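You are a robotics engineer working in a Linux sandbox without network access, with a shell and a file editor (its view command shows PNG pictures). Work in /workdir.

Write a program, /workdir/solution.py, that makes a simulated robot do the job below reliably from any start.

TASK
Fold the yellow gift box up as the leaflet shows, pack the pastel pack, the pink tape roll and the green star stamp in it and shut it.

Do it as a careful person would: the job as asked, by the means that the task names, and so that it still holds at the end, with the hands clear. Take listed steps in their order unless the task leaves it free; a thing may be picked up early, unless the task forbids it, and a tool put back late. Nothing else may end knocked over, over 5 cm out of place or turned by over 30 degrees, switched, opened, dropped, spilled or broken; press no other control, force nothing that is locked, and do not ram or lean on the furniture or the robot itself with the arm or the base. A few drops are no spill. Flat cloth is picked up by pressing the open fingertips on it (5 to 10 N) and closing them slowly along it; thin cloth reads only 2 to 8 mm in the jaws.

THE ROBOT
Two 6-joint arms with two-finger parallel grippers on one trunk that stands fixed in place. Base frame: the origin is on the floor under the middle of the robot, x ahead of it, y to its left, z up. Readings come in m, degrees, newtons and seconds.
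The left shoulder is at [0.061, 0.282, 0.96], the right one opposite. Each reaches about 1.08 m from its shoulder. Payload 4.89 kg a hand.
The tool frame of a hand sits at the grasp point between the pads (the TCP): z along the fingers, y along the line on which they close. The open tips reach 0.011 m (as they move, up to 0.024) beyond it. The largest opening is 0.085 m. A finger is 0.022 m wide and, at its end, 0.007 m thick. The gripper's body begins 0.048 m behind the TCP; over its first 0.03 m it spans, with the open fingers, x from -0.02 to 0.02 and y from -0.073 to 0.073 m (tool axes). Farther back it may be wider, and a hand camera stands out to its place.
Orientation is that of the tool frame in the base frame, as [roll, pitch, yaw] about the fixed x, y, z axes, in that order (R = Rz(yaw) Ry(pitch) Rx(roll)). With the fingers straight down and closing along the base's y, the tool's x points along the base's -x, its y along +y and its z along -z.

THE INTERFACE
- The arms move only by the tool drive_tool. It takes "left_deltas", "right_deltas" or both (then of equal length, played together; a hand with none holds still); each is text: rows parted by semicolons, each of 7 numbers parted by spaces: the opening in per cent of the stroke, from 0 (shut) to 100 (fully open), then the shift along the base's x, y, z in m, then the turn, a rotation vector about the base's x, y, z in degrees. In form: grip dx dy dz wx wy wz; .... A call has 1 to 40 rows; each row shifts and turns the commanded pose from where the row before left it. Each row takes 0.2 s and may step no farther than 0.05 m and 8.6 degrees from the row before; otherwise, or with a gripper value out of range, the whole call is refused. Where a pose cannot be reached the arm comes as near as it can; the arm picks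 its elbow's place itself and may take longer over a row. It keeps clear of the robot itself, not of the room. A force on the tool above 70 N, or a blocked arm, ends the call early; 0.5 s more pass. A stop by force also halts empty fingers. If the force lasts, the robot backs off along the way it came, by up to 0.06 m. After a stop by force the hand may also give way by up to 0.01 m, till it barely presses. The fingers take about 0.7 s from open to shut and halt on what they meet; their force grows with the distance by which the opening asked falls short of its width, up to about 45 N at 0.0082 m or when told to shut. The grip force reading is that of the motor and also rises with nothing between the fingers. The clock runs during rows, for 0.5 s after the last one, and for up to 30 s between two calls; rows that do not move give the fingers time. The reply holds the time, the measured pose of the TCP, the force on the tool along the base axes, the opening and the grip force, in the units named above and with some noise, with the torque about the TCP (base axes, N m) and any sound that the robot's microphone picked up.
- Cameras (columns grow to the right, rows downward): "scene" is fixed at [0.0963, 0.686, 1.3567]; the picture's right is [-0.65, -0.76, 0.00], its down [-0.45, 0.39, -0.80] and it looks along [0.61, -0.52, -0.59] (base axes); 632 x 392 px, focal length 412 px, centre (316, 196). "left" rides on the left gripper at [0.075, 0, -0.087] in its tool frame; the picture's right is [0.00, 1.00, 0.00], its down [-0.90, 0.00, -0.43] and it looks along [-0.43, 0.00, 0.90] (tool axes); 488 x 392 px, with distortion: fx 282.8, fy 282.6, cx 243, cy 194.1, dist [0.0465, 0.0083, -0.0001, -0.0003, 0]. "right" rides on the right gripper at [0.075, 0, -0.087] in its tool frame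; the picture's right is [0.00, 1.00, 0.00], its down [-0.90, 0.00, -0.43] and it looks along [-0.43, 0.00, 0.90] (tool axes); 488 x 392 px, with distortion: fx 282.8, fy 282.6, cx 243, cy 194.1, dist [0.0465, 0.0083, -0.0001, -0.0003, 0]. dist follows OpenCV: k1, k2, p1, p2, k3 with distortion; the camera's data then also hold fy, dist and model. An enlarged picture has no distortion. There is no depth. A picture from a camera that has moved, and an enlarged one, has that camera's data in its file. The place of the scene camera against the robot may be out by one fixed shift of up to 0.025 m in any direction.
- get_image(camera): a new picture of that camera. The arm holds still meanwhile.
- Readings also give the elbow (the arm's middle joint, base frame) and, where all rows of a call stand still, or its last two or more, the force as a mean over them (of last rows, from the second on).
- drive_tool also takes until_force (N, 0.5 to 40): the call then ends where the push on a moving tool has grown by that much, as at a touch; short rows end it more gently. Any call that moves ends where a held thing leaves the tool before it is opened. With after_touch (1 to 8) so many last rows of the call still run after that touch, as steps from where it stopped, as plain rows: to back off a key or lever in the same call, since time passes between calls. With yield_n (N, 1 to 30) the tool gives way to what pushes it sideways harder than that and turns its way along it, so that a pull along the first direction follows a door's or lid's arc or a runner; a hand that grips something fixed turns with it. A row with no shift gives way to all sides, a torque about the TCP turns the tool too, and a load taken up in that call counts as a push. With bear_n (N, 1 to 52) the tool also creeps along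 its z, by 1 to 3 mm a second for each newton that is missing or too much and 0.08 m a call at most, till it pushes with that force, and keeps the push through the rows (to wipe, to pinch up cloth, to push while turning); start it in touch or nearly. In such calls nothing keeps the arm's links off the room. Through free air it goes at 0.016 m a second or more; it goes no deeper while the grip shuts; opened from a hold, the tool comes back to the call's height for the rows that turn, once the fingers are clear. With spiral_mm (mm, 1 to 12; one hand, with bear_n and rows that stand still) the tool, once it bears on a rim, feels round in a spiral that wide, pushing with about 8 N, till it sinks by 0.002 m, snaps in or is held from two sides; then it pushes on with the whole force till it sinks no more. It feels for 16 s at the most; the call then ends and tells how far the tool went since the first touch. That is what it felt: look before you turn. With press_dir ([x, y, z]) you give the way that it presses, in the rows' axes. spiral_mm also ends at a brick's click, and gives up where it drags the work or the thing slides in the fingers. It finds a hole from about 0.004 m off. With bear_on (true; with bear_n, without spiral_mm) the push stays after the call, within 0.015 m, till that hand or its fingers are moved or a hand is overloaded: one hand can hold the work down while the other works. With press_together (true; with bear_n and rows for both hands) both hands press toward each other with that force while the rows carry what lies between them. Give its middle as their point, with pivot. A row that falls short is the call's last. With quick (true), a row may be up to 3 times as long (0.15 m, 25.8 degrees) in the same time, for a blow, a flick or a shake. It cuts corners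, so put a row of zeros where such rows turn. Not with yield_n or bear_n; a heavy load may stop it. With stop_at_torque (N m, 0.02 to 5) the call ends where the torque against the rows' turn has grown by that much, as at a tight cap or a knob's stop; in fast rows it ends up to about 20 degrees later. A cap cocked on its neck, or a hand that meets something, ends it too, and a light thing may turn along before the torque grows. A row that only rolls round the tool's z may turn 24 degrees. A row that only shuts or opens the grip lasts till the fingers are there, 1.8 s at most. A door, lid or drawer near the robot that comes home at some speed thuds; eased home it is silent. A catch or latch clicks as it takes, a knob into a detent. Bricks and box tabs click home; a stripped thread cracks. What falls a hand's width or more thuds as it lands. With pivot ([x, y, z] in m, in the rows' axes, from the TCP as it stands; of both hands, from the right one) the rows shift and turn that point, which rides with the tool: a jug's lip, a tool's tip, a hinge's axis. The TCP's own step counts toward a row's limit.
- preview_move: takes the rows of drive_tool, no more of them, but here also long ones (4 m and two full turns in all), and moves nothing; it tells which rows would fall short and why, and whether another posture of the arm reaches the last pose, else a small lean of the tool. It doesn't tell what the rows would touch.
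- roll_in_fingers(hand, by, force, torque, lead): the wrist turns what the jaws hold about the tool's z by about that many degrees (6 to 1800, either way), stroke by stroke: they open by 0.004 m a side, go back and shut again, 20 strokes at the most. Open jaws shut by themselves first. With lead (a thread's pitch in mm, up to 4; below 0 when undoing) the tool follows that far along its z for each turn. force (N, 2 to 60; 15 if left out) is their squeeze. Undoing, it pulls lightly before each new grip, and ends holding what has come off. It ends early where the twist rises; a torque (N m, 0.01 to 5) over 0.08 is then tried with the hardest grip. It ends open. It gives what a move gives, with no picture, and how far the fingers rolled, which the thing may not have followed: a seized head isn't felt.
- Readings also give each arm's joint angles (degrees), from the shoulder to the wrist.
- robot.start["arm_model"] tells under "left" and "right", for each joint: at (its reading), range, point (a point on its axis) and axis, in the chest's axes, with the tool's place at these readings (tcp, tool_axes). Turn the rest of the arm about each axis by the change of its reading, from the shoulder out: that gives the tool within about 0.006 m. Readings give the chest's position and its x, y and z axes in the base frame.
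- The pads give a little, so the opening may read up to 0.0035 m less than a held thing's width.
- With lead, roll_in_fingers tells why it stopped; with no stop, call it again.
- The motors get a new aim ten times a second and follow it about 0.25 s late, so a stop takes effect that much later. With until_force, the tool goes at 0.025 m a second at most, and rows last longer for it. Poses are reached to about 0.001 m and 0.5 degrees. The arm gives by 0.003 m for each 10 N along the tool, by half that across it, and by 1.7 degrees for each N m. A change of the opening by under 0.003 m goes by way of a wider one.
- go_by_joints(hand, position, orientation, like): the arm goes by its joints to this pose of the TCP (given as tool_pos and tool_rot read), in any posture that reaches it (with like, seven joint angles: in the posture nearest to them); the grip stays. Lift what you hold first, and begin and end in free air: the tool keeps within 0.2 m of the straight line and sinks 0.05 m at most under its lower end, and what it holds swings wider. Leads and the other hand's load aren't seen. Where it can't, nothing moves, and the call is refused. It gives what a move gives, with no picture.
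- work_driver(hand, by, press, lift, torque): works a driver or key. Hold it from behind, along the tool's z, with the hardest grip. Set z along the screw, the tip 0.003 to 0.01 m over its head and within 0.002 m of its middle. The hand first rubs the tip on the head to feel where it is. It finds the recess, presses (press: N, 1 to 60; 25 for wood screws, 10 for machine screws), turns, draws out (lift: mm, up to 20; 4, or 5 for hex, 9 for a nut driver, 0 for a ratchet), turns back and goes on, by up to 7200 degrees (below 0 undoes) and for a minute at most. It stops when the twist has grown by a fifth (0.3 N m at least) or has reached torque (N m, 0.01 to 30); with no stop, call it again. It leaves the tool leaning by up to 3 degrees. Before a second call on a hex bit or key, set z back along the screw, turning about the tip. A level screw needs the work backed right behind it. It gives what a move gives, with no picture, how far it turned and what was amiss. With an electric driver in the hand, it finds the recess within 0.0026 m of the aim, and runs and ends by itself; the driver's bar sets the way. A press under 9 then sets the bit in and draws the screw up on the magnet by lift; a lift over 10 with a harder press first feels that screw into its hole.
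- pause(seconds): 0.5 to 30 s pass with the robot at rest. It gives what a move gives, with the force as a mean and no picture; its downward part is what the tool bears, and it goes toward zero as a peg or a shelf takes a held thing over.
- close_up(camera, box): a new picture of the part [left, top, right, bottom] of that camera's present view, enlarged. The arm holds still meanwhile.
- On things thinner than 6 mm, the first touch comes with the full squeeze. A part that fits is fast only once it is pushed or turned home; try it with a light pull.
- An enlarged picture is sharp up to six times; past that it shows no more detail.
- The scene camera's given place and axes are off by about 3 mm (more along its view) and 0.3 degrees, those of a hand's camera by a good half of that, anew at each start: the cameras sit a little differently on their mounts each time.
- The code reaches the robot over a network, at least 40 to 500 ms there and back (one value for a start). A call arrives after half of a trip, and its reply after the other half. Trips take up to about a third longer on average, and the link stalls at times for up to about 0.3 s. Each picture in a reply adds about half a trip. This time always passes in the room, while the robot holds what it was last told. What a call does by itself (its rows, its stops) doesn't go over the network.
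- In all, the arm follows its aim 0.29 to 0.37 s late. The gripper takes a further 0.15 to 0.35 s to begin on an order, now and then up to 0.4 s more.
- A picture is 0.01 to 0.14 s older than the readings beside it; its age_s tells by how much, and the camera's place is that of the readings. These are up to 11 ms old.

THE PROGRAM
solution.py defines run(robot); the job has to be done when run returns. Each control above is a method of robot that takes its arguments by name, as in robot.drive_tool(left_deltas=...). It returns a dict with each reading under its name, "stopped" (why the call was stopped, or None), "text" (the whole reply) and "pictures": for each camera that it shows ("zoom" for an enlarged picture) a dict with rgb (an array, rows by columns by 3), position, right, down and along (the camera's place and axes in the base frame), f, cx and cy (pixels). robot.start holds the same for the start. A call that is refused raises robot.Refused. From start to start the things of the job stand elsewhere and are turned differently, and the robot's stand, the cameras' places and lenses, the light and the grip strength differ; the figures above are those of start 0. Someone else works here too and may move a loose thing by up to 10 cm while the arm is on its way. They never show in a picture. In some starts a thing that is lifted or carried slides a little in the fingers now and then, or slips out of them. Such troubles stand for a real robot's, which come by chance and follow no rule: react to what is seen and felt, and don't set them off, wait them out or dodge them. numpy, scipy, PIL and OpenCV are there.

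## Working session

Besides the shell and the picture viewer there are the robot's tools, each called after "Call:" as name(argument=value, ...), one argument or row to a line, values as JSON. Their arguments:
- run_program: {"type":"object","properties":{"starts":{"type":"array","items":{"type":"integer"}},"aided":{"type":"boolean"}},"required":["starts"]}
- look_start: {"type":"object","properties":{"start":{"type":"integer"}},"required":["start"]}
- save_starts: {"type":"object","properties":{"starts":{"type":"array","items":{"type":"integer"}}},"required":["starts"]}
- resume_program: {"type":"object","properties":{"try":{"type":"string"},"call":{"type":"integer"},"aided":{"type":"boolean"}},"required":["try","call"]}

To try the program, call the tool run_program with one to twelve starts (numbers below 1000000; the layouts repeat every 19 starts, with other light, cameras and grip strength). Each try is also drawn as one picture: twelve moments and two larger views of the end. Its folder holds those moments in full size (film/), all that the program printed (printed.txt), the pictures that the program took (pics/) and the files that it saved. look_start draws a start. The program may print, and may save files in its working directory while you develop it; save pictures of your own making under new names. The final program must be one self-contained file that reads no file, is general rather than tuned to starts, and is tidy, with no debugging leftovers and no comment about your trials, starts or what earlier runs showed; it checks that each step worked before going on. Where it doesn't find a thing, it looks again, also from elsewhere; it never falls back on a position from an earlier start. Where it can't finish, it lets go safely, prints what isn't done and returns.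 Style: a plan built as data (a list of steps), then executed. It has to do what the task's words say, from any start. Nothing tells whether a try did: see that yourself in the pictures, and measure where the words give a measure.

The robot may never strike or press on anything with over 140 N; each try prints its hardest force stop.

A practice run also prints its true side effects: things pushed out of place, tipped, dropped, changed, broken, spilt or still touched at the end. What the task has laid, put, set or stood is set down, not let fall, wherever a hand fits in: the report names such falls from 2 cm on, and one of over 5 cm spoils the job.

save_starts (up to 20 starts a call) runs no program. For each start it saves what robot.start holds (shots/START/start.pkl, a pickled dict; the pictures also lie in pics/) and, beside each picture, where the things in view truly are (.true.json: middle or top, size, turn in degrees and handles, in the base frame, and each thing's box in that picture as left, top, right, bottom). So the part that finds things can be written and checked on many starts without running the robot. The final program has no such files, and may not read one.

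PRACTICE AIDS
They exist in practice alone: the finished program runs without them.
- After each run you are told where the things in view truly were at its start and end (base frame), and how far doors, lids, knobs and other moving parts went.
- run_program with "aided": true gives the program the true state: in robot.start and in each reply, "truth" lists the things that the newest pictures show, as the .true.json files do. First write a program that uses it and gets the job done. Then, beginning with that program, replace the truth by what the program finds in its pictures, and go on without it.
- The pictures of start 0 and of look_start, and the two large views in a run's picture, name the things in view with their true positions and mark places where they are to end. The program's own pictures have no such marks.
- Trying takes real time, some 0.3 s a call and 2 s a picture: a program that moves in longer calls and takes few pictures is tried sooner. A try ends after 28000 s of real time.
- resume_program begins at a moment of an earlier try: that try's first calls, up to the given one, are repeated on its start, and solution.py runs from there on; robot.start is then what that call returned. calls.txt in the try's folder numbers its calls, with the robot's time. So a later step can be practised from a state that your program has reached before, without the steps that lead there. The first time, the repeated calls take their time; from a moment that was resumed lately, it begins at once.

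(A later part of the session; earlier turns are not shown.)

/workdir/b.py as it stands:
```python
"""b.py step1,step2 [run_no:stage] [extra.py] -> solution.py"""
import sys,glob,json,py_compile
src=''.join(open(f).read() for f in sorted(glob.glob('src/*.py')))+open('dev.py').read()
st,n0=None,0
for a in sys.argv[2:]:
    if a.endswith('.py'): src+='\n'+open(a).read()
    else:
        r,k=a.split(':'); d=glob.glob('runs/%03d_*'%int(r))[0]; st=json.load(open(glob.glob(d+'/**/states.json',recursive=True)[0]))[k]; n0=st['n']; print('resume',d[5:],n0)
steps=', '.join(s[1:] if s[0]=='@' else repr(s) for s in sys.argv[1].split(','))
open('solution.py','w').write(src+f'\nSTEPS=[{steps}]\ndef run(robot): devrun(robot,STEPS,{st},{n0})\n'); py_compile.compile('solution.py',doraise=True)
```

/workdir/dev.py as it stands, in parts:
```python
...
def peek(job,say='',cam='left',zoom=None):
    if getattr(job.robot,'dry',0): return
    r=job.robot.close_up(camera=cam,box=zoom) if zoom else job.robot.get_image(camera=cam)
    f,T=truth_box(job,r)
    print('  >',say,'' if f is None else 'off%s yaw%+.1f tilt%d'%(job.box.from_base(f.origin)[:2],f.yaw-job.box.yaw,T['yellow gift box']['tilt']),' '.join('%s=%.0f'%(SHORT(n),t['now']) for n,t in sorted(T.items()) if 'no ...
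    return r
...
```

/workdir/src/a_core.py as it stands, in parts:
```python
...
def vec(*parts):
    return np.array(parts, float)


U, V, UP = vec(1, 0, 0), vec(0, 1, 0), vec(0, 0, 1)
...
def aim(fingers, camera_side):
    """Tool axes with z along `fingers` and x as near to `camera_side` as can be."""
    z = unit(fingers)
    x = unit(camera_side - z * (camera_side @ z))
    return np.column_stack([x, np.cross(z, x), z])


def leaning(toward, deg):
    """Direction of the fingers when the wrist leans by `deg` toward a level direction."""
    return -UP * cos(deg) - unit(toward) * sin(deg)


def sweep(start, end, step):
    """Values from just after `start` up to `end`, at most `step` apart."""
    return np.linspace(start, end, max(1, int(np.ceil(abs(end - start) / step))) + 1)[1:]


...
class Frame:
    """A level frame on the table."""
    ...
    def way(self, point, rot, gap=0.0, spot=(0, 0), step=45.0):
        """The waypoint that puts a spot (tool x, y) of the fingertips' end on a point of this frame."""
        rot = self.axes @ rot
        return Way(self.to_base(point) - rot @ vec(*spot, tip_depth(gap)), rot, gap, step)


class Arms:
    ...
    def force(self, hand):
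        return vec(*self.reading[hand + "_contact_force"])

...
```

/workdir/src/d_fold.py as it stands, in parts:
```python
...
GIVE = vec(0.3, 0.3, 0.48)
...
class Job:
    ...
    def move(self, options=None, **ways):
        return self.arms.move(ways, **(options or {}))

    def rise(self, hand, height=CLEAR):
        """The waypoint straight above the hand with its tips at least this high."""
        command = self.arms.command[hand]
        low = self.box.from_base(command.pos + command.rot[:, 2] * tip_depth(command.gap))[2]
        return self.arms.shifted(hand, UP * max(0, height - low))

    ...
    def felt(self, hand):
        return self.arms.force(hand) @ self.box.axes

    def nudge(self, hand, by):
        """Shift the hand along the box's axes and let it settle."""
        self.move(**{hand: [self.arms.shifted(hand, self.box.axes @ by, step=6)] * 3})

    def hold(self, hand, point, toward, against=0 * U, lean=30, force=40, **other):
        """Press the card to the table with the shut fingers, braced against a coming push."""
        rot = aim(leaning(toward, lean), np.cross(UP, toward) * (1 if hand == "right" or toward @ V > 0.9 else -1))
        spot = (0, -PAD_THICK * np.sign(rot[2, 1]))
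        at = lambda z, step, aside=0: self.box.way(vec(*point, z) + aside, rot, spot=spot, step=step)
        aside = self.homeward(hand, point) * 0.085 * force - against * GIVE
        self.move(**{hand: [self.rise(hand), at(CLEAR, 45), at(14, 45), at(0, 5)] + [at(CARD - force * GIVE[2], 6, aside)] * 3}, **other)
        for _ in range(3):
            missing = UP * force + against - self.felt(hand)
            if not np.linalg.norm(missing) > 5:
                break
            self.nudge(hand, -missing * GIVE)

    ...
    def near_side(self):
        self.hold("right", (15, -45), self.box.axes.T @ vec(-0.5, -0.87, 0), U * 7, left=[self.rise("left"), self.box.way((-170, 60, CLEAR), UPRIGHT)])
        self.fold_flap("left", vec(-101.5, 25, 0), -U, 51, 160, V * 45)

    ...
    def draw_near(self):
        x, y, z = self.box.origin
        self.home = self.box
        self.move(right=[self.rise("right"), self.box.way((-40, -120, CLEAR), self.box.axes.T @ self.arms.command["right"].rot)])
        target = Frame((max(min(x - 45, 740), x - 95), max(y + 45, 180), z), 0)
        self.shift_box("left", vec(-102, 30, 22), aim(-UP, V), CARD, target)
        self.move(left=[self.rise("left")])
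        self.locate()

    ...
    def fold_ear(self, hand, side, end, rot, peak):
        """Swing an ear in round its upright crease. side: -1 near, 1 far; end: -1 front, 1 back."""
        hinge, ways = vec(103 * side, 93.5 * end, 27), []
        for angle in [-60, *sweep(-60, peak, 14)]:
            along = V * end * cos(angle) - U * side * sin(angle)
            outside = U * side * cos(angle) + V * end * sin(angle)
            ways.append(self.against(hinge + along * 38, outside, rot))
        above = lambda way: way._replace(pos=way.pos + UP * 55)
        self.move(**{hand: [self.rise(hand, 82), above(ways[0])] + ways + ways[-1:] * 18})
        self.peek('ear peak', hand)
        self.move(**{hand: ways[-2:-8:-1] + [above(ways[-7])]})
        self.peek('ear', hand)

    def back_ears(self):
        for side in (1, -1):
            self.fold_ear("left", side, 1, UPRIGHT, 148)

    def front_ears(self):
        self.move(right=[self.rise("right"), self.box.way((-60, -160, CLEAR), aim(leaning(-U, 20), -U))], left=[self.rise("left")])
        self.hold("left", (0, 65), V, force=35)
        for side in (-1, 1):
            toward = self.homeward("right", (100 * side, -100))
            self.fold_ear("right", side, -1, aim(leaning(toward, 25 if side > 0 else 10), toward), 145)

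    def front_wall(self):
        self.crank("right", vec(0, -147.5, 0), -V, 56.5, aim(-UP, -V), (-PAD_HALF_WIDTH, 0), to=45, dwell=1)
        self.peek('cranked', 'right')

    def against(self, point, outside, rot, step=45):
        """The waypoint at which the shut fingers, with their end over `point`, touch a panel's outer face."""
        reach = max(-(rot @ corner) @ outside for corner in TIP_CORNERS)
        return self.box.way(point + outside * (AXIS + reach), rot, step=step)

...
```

View /workdir/tmp/m.png

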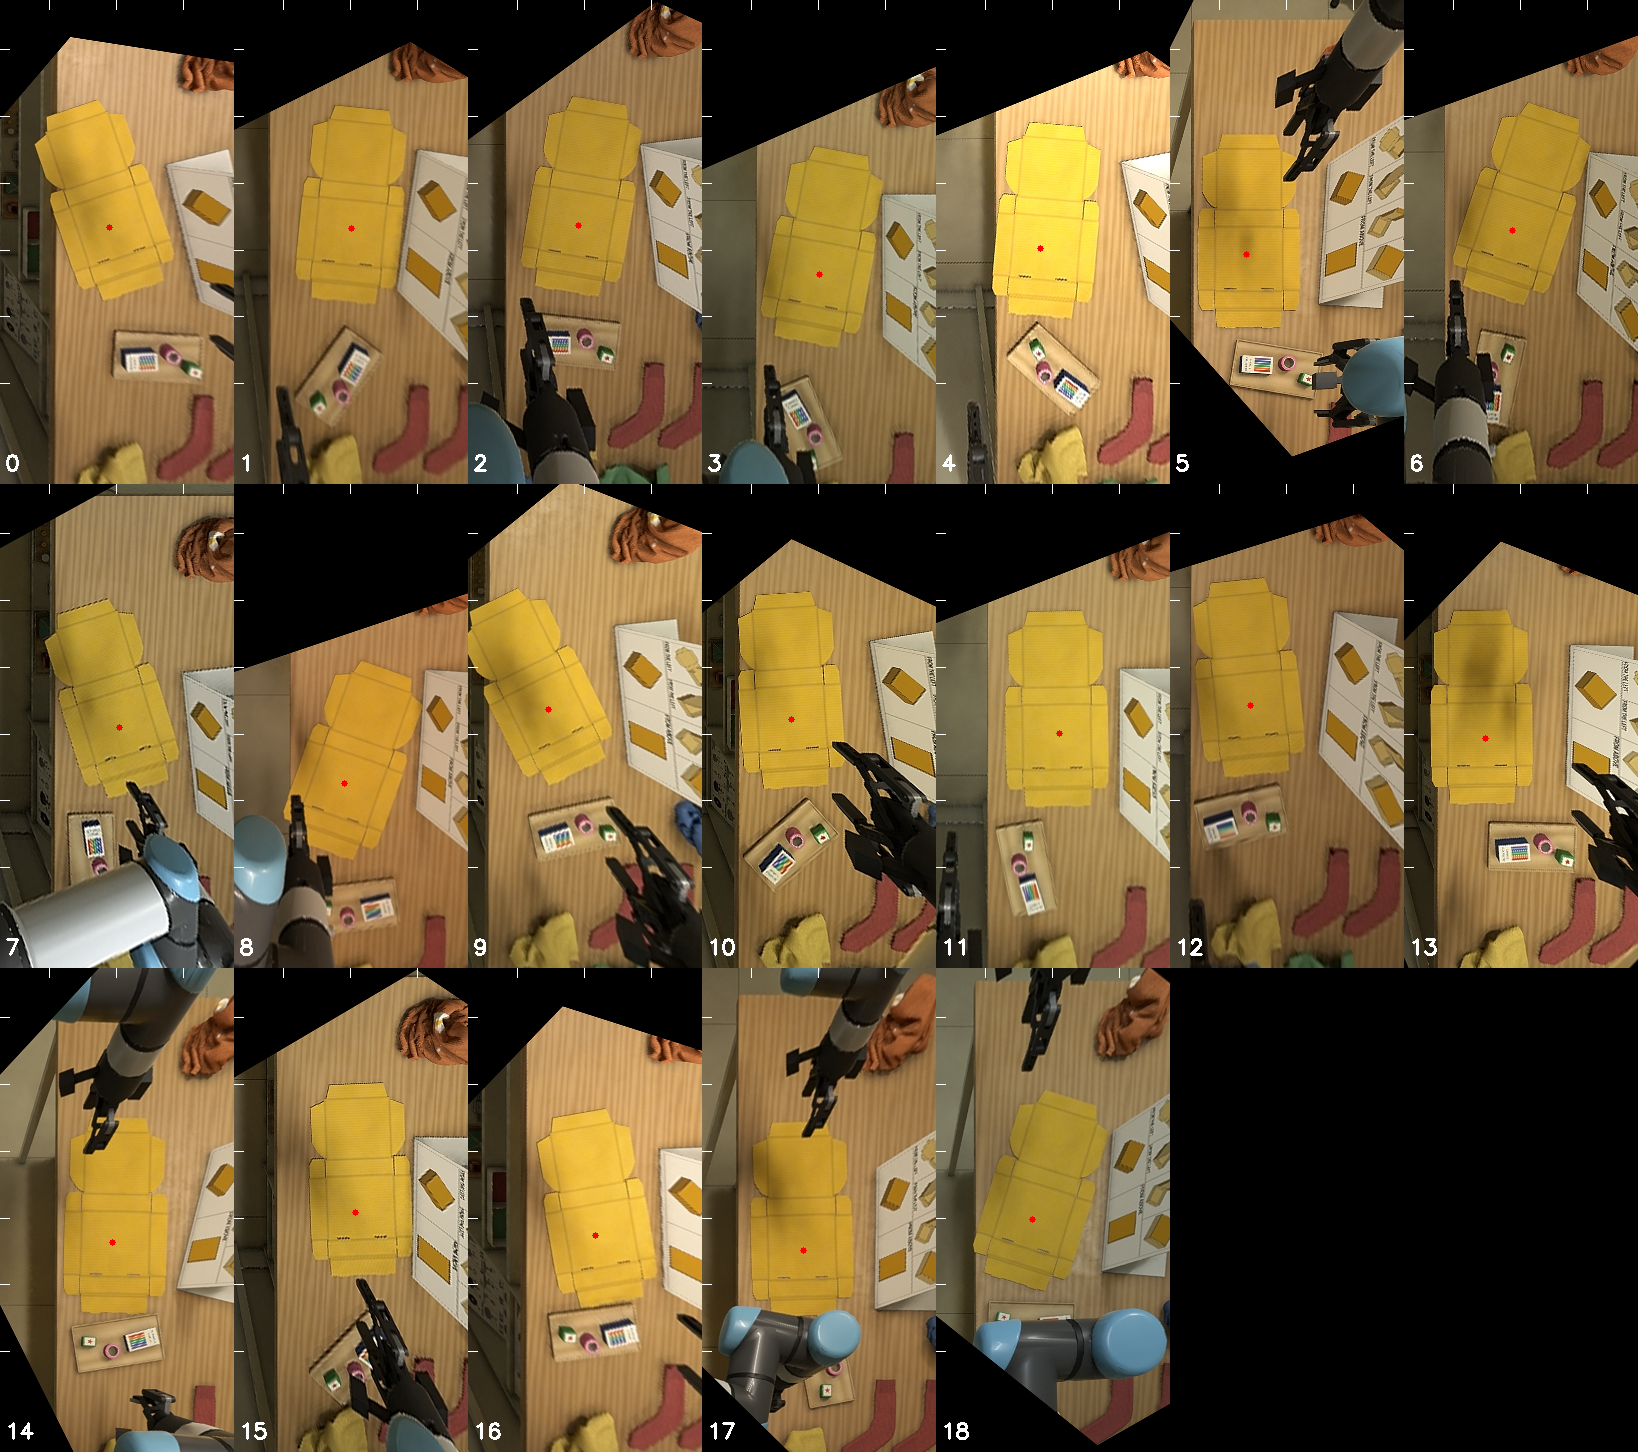

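```bash
cd /workdir
python3 - <<'E'
s=open('src/d_fold.py').read()
s=s.replace("51, 160, V","51, 158, V")
s=s.replace("target = Frame((max(min(x - 45, 740), x - 95), max(y + 45, 180), z), 0)","target = Frame((min(x - 45, 715), max(y + 40, 180), z), 0)")
s=s.replace("for angle in [-60, *sweep(-60, peak, 14)]:","for angle in [-52, *sweep(-52, peak, 14)]:").replace("vec(103 * side, 93.5 * end, 27)","vec(102.5 * side, 93.5 * end, 0)")
s=s.replace("self.against(hinge + along * 38, outside, rot))","self.against(hinge + along * 38 + UP * np.interp(angle, (-20, 90, 130), (16, 30, 20)), outside, rot))")
s=s.replace("above = lambda way: way._replace(pos=way.pos + UP * 55)","above = lambda way: way._replace(pos=way.pos + UP * 60)")
s=s.replace('''    def back_ears(self):
''','''    def back_ears(self):
        self.nudge("right", (self.felt("right") - UP * 18) * GIVE if not getattr(self.robot, 'dry', 0) else UP * 10)
''')
s=s.replace('''        self.hold("left", (0, 65), V, force=35)
''','''        self.hold("left", (0, 65), V, force=18)
''')
s=s.replace('''            self.fold_ear("right", side, -1, aim(leaning(toward, 25 if side > 0 else 10), toward), 145)
''','''            rot = aim(leaning(toward, 25 if side > 0 else 10), toward)
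            self.fold_ear("right", side, -1, rot, 142)
            at = lambda u, z, step=45: self.against(vec(u * side, -60, z), U * side, rot, step)
            self.move(right=[self.rise("right", 80), at(118, 80), at(118, 38), at(99, 38, 5), at(99, 38), at(99, 38), at(112, 38, 5), at(112, 80)])
            self.peek('pushed', 'right')
''')
s=s.replace('''    def front_wall(self):
''','''    def front_wall(self):
        self.firm("left", UP * 38 - V * 7)
''')
s=s.replace('''        for _ in range(3):
            missing = UP * force + against - self.felt(hand)
''','''        self.firm(hand, UP * force + against)

    def firm(self, hand, force):
        """Make the table push on the holding hand with this force."""
        for _ in range(3):
            missing = force - self.felt(hand)
''').replace('''self.nudge("right", (self.felt("right") - UP * 18) * GIVE if not getattr(self.robot, 'dry', 0) else UP * 10)''','''self.firm("right", UP * 18)''')
open('src/d_fold.py','w').write(s)
E
python3 b.py near_side,draw_near,far_side,back_ears,front_ears,front_wall,crease_top,roll_over,pinch && python3 dry.py
```

```text
               0        1        5        7        8        9        12       16       x        x        x       
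near_side       37/37    66/39    59/79    39/40    66/79    28/57    52/60    47/48    66/18    35/60    26/91   (8, 4) w2 69 t 33
draw_near       58/40    85/41    78/80    59/43    88/80    51/59    72/61    66/50    87/22    56/61    52/92   (8, 7) w2 67 t 14
far_side        71/51    72/50    71/67    71/48    71/41    71/68    72/67    71/42    71/51    72/41    71/64   (8, 8) w2 67 t 34
back_ears       44/65    44/65    45/80    42/64    38/60    48/80    49/80    38/61    45/65    38/61    42/78   (8, 7) w2 80 t 25
front_ears      86/2  !  86/2  !  85/59    84/27    80/48    89/35    90/31    80/46    87/2  !  80/48    83/66   (8, 8) w2 60 t 45 ('right', [32.0, 86.0, 2.0, 110.0, 87.0, -7.0])
front_wall     103/2  ! 116/2  ! 125/59   124/29   122/49   128/35   128/32   122/47   106/2  ! 122/49   124/67   (8, 8) w2 80 t 12 ('right', [32.0, 86.0, 2.0, 107.0, 87.0, -7.0])
crease_top      67/51    67/53    67/80    67/61    67/75    67/62    67/60    67/74    67/46    67/76    67/87   (8, 8) w2 67 t 18
roll_over       63/45    64/47    63/77    63/57    64/72    63/57    64/55    63/70    63/39    64/72    63/84   (8, 8) w2 51 t 17
pinch           67/44    68/45    68/75    68/55    68/71    68/56    68/53    67/69    68/37    68/71    68/83   (8, 8) w2 66 t 5
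```

Call:
run_program(
  starts=[5],
  aided=true,
)

```text
start 5: the program ran to its end; ended at 224 s after 89 calls; force stops 0; side effects: gift box is still touched; gift box front is still touched; gift box inner is still touched; picture: runs/021_start5/film.png
truly, at the start (base frame, m): yellow gift box middle [0.68, 0.185, 0.741], turned 0.0 degrees; pastel pack middle [0.695, -0.135, 0.754], turned 87.0 degrees; yellow gift box inside top [0.68, 0.187, 0.743], turned 0.0 degrees; pink tape roll middle [0.787, -0.13, 0.754], turned 81.0 degrees; green star stamp middle [0.843, -0.177, 0.755], turned 69.0 degrees; yellow gift box left side middle [0.553, 0.186, 0.741], turned to 0.0 degrees (shut 90.0, open 0.0); yellow gift box left back ear middle [0.553, 0.307, 0.741], turned to 0.0 degrees (shut 90.0, open 0.0); yellow gift box back wall middle [0.68, 0.308, 0.741], turned to -0.0 degrees (shut 90.0, open 0.0); wooden board middle [0.759, -0.145, 0.745], turned 81.0 degrees; yellow gift box left front ear middle [0.553, 0.063, 0.741], turned to -0.0 degrees (shut 90.0, open 0.0); yellow gift box front wall middle [0.68, 0.063, 0.741], turned to -0.0 degrees (shut 90.0, open 0.0); yellow gift box left lid wing middle [0.563, 0.428, 0.741], turned to 0.0 degrees (shut 90.0, open 0.0); yellow gift box lid middle [0.68, 0.425, 0.741], turned to 0.0 degrees (shut 90.0, open 0.0); yellow gift box right side middle [0.807, 0.185, 0.741], turned to 0.0 degrees (shut 90.0, open 0.0); yellow gift box right back ear middle [0.807, 0.307, 0.741], turned to 0.0 degrees (shut 90.0, open 0.0); yellow gift box wall top middle [0.68, 0.034, 0.741], turned to -0.0 degrees (shut 90.0, open 0.0)
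truly, at the end (base frame, m): yellow gift box middle [0.636, 0.229, 0.741], turned 0.0 degrees; pastel pack middle [0.695, -0.135, 0.754], turned 87.0 degrees; yellow gift box inside top [0.636, 0.23, 0.743], turned 0.0 degrees; pink tape roll middle [0.787, -0.13, 0.754], turned 81.0 degrees; green star stamp middle [0.843, -0.177, 0.755], turned 69.0 degrees; yellow gift box wall top middle [0.636, 0.134, 0.792], turned to 97.2 degrees (shut 90.0, open 0.0); yellow gift box inner wall middle [0.636, 0.155, 0.774], turned to 38.7 degrees (shut 90.0, open 0.0); yellow gift box front wall middle [0.636, 0.131, 0.767], turned to 88.3 degrees (shut 90.0, open 0.0); yellow gift box back wall middle [0.635, 0.351, 0.742], turned to 0.2 degrees (shut 90.0, open 0.0); yellow gift box right back ear middle [0.708, 0.324, 0.767], turned to 85.2 degrees (shut 90.0, open 0.0); yellow gift box right front ear middle [0.708, 0.135, 0.767], turned to 89.5 degrees (shut 90.0, open 0.0); yellow gift box left back ear middle [0.562, 0.324, 0.767], turned to 84.2 degrees (shut 90.0, open 0.0); yellow gift box right side middle [0.737, 0.229, 0.767], turned to 90.3 degrees (shut 90.0, open 0.0); yellow gift box left side middle [0.534, 0.228, 0.767], turned to 90.3 degrees (shut 90.0, open 0.0); yellow gift box lid middle [0.635, 0.468, 0.742], turned to -0.2 degrees (shut 90.0, open 0.0); yellow gift box right lid wing middle [0.752, 0.472, 0.742], turned to 0.1 degrees (shut 90.0, open 0.0)
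truly, parts that move: yellow gift box left side turns from 90 (shut) to 0 (open) degrees: 0 at the start, 0 to 154.9 on the way, 90.3 at the end; yellow gift box left back ear turns from 90 (shut) to 0 (open) degrees: 0 at the start, -59.2 to 144.9 on the way, 84.2 at the end; yellow gift box back wall turns from 90 (shut) to 0 (open) degrees: -0 at the start, -0.1 to 0.2 on the way, 0.2 at the end; yellow gift box left front ear turns from 90 (shut) to 0 (open) degrees: -0 at the start, -59.3 to 141.7 on the way, 89.5 at the end; yellow gift box front wall turns from 90 (shut) to 0 (open) degrees: -0 at the start, -0 to 90 on the way, 88.3 at the end; yellow gift box left lid wing turns from 90 (shut) to 0 (open) degrees: 0 at the start, 0 to 0 on the way, 0 at the end; yellow gift box lid turns from 90 (shut) to 0 (open) degrees: 0 at the start, -0.2 to 0.1 on the way, -0.2 at the end; yellow gift box right side turns from 90 (shut) to 0 (open) degrees: 0 at the start, 0 to 152.5 on the way, 90.3 at the end
] yaw+0.3 tilt0 rbe=-25 rfe=-25 rs=89
== back_ears #36 rt148
#37 t95 r[-15.2 -40.8 3.6] F[2.7 4. 21.7] e[2.6 2.5 11.3] w0.0
#38 t97 r[-15.3 -40.9 3.6] F[1.6 1.2 18. ] e[1.8 1.3 9.6] w0.0
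  > ear peak off[ 0.3 -0. ] yaw+0.3 tilt0 rbe=148 rs=86
  > ear off[ 0.3 -0. ] yaw+0.3 tilt0 rbe=85 rs=84
  > ear peak off[ 0.3 -0. ] yaw+0.3 tilt0 lbe=145 ls=87
  > ear off[ 0.3 -0. ] yaw+0.3 tilt0 lbe=84 ls=85
== front_ears #47 rt186
#49 t132 l[1.4 58.4 3.4] F[1.7 -3.9 19.1] e[2.7 -1.1 6. ] w0.0
#51 t143 r[-68.8 -73.1 19.2] F[1.4 -0.9 0.9] e[-1.3 -0.3 -0.8] w0.0
  > ear peak off[-0.7 -0. ] yaw+0.3 tilt0 lfe=142
  > ear off[-0.7 -0. ] yaw+0.3 tilt0 lfe=82
  > pushed off[-0.7 -0. ] yaw+0.3 tilt0 ls=91
  > ear peak off[-0.7 -0. ] yaw+0.3 tilt0 rfe=140 rs=88
  > ear off[-0.7 -0. ] yaw+0.3 tilt0 rfe=82 rs=85
  > pushed off[-0.7 -0. ] yaw+0.3 tilt0 rs=90
== front_wall #63 rt245
#64 t171 l[1. 59.2 3.2] F[-5. -7.2 41.9] e[2.1 -1.4 14.8] w0.0
#65 t173 l[1.1 59.3 3.3] F[-0.5 -6.6 36.4] e[3.5 -1.2 13. ] w0.0
#66 t178 r[-0.7 -213.7 0. ] F[-0.4 -12.3 8.1] e[-0.7 -4.7 2.5] w0.0
#67 t179 r[-0.5 -213.5 -0.1] F[-2.9 -14.7 8. ] e[-0.5 -5.9 2.4] w0.0
#68 t184 r[-1. -198.4 38.8] F[0.2 -9.6 5.4] e[-1.1 -4.1 1.9] w0.0
  > top off[-0.7  1.5] yaw+0.3 tilt0 iw=16 wt=30
  > cranked off[-0.7  1.5] yaw+0.3 tilt0 iw=3 wt=12
== crease_top #71 rt274
#72 t194 r[-2.2 -118.7 88.1] F[0.7 -2.3 2. ] e[-2.2 -0.6 2. ] w0.0
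  > upright off[-0.7  1.5] yaw+0.3 tilt0 fw=55 iw=13 lfe=85 ls=87 rfe=85 rs=86 wt=44
#74 t198 r[-2.8 -55.8 50.5] F[-0.4 0.8 4.2] e[-2.8 1.3 3.8] w0.0
  > creased off[-0.7  1.5] yaw+0.3 tilt0 fw=90 lfe=92 ls=89 rfe=93 rs=89 wt=91
  > free off[-0.7  1.5] yaw+0.3 tilt0 fw=50 iw=5 lfe=87 rfe=87 wt=52
== roll_over #78 rt306
#79 t211 r[8.6 -74.3 80.1] F[1.6 -3.6 0.9] e[-1.7 -0.3 0.1] w85.0
  > up off[-0.7  1.5] yaw+0.3 tilt0 fw=85 lfe=89 rfe=89
#81 t214 r[8.8 -86.7 64.6] F[-0.4 -1.8 0.8] e[-1.5 -0. -0.4] w46.5
  > roll off[0.3 2.5] yaw+0.6 tilt0 
  > roll off[0.3 2.5] yaw+0.6 tilt0 iw=6 wt=69
#85 t219 r[9. -76.4 47.7] F[0.2 -1. 2.5] e[-1.3 0.4 1.2] w46.5
  > roll off[0.3 2.5] yaw+0.6 tilt0 fw=89 iw=10 rfe=91 wt=88
#87 t222 r[8.3 -77.7 35.4] F[0.6 1. 5.6] e[-2. 0.4 2.6] w42.6
  > roll off[0.3 2.5] yaw+0.6 tilt0 iw=22 wt=98
#89 t224 r[8.5 -80.6 29.7] F[-0.4 1. 3.1] e[-1.8 2. 2.7] w32.7 stopped in row 3 (right hand): the held thing left the tool; the commanded pose is now the measured one
TROUBLE stopped in row 3 (right hand): the held thing left the tool; the commanded pose is now the measured one
```

```bash
cd /workdir && ls && cat src/a_core.py
```

```text
__pycache__
b.py
dev.py
dry.py
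ex
kin.py
last.sh
lib.py
mk.sh
mont.py
pics
rect.py
runs
shots
solution.py
src
start0
tmp
"""Fold a roll-end gift box from its flat blank, pack three things in it and shut it.

Lengths are in mm and angles in degrees, except at the robot's interface.
The box frame lies on the table under the middle of the base panel: u runs
across the box (away from the robot), v from the front wall to the lid, z up.
"""
from collections import namedtuple

import cv2
import numpy as np
from scipy.optimize import least_squares
from scipy.spatial.transform import Rotation

HANDS = ("left", "right")


class Trouble(Exception):
    """A step did not have the effect that it should have."""


# ---------------------------------------------------------------- geometry

def vec(*parts):
    return np.array(parts, float)


U, V, UP = vec(1, 0, 0), vec(0, 1, 0), vec(0, 0, 1)


def unit(a):
    return np.asarray(a, float) / np.linalg.norm(a)


def sin(deg):
    return np.sin(np.radians(deg))


def cos(deg):
    return np.cos(np.radians(deg))


def turn(axis, deg):
    return Rotation.from_rotvec(unit(axis) * np.radians(deg)).as_matrix()


def rotvec(matrix):
    return np.degrees(Rotation.from_matrix(matrix).as_rotvec())


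def aim(fingers, camera_side):
    """Tool axes with z along `fingers` and x as near to `camera_side` as can be."""
    z = unit(fingers)
    x = unit(camera_side - z * (camera_side @ z))
    return np.column_stack([x, np.cross(z, x), z])


def leaning(toward, deg):
    """Direction of the fingers when the wrist leans by `deg` toward a level direction."""
    return -UP * cos(deg) - unit(toward) * sin(deg)


def sweep(start, end, step):
    """Values from just after `start` up to `end`, at most `step` apart."""
    return np.linspace(start, end, max(1, int(np.ceil(abs(end - start) / step))) + 1)[1:]


# ---------------------------------------------------------------- the hands

STROKE = 85.0
PAD_HALF_WIDTH, PAD_THICK, FINGER_THICK = 11.0, 6.5, 13.0

# A pose of the TCP, the opening there (None: as it is) and the longest row on the way to it.
Way = namedtuple("Way", "pos rot gap step", defaults=(None, 45.0))


def tip_depth(gap):
    """How far the fingertips reach beyond the TCP at this opening."""
    return 24 + 57 * (np.sqrt(1 - (gap / 114 - 0.103) ** 2) - 0.9947)


class Frame:
    """A level frame on the table."""

    def __init__(self, origin, yaw):
        self.origin, self.yaw = np.array(origin, float), float(yaw)
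        self.axes = turn(UP, yaw)

    def to_base(self, point):
        return self.origin + np.asarray(point, float) @ self.axes.T

    def from_base(self, point):
        return (point - self.origin) @ self.axes

    def way(self, point, rot, gap=0.0, spot=(0, 0), step=45.0):
        """The waypoint that puts a spot (tool x, y) of the fingertips' end on a point of this frame."""
        rot = self.axes @ rot
        return Way(self.to_base(point) - rot @ vec(*spot, tip_depth(gap)), rot, gap, step)


class Arms:
    """Turns waypoints into the rows of drive_tool and keeps track of the commanded poses."""

    def __init__(self, robot):
        self.robot, self.reading = robot, robot.start
        self.command = {hand: Way(*self.pose(hand), self.opening(hand)) for hand in HANDS}

    def pose(self, hand):
        return (1000 * vec(*self.reading[hand + "_tool_pos"]),
                Rotation.from_euler("xyz", self.reading[hand + "_tool_rot"], degrees=True).as_matrix())

    def opening(self, hand):
        return float(np.clip(1000 * self.reading[hand + "_gripper_width"], 0, STROKE))

    def force(self, hand):
        return vec(*self.reading[hand + "_contact_force"])

    def tip(self, hand, spot=(0, 0)):
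        pos, rot = self.pose(hand)
        return pos + rot @ vec(*spot, tip_depth(self.opening(hand)))

    def shifted(self, hand, by=(0, 0, 0), gap=None, step=45.0):
        """The commanded pose, shifted along the base's axes."""
        return Way(self.command[hand].pos + by, self.command[hand].rot, gap, step)

    def _poses(self, hand, ways):
        last, poses = self.command[hand], []
        for way in ways:
            gap = last.gap if way.gap is None else way.gap
            shift, twist = way.pos - last.pos, rotvec(way.rot @ last.rot.T)
            roll = np.linalg.norm(np.cross(twist, last.rot[:, 2])) < 1e-3 and np.linalg.norm(shift) < 1e-3
            count = max(1, int(np.ceil(max(np.linalg.norm(shift) / way.step,
                                           np.linalg.norm(twist) / (22 if roll else 8.3)))))
            for part in np.arange(1, count + 1) / count:
                rot = Rotation.from_rotvec(np.radians(twist * part)).as_matrix() @ last.rot
                poses.append(Way(last.pos + shift * part, rot, gap))
            last = poses[-1]
        return poses

    def move(self, ways, **options):
        """Play the waypoints of one or both hands; tells whether a force ended the move."""
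        poses = {hand: self._poses(hand, hand_ways) for hand, hand_ways in ways.items()}
        count = max(map(len, poses.values()))
        for first in range(0, count, 40):
            rows = {}
            for hand, path in poses.items():
                path += path[-1:] * (count - len(path))
                chain = [self.command[hand]] + path[first:first + 40]
                rows[hand + "_deltas"] = "; ".join(
                    "%.1f %.5f %.5f %.5f %.3f %.3f %.3f"
                    % (100 * b.gap / STROKE, *(b.pos - a.pos) / 1000, *rotvec(b.rot @ a.rot.T))
                    for a, b in zip(chain, chain[1:]))
                self.command[hand] = chain[-1]
            self.reading = self.robot.drive_tool(**rows, **options)
            fell_short = "out of reach" in self.reading["text"]
            if self.reading["stopped"] or fell_short:
                for hand in poses:
                    self.command[hand] = Way(*self.pose(hand), self.command[hand].gap)
                if fell_short:
                    raise Trouble("a hand fell short of its pose")
                if "until_force" not in options:
                    raise Trouble(self.reading["stopped"])
                return True
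        return False
```

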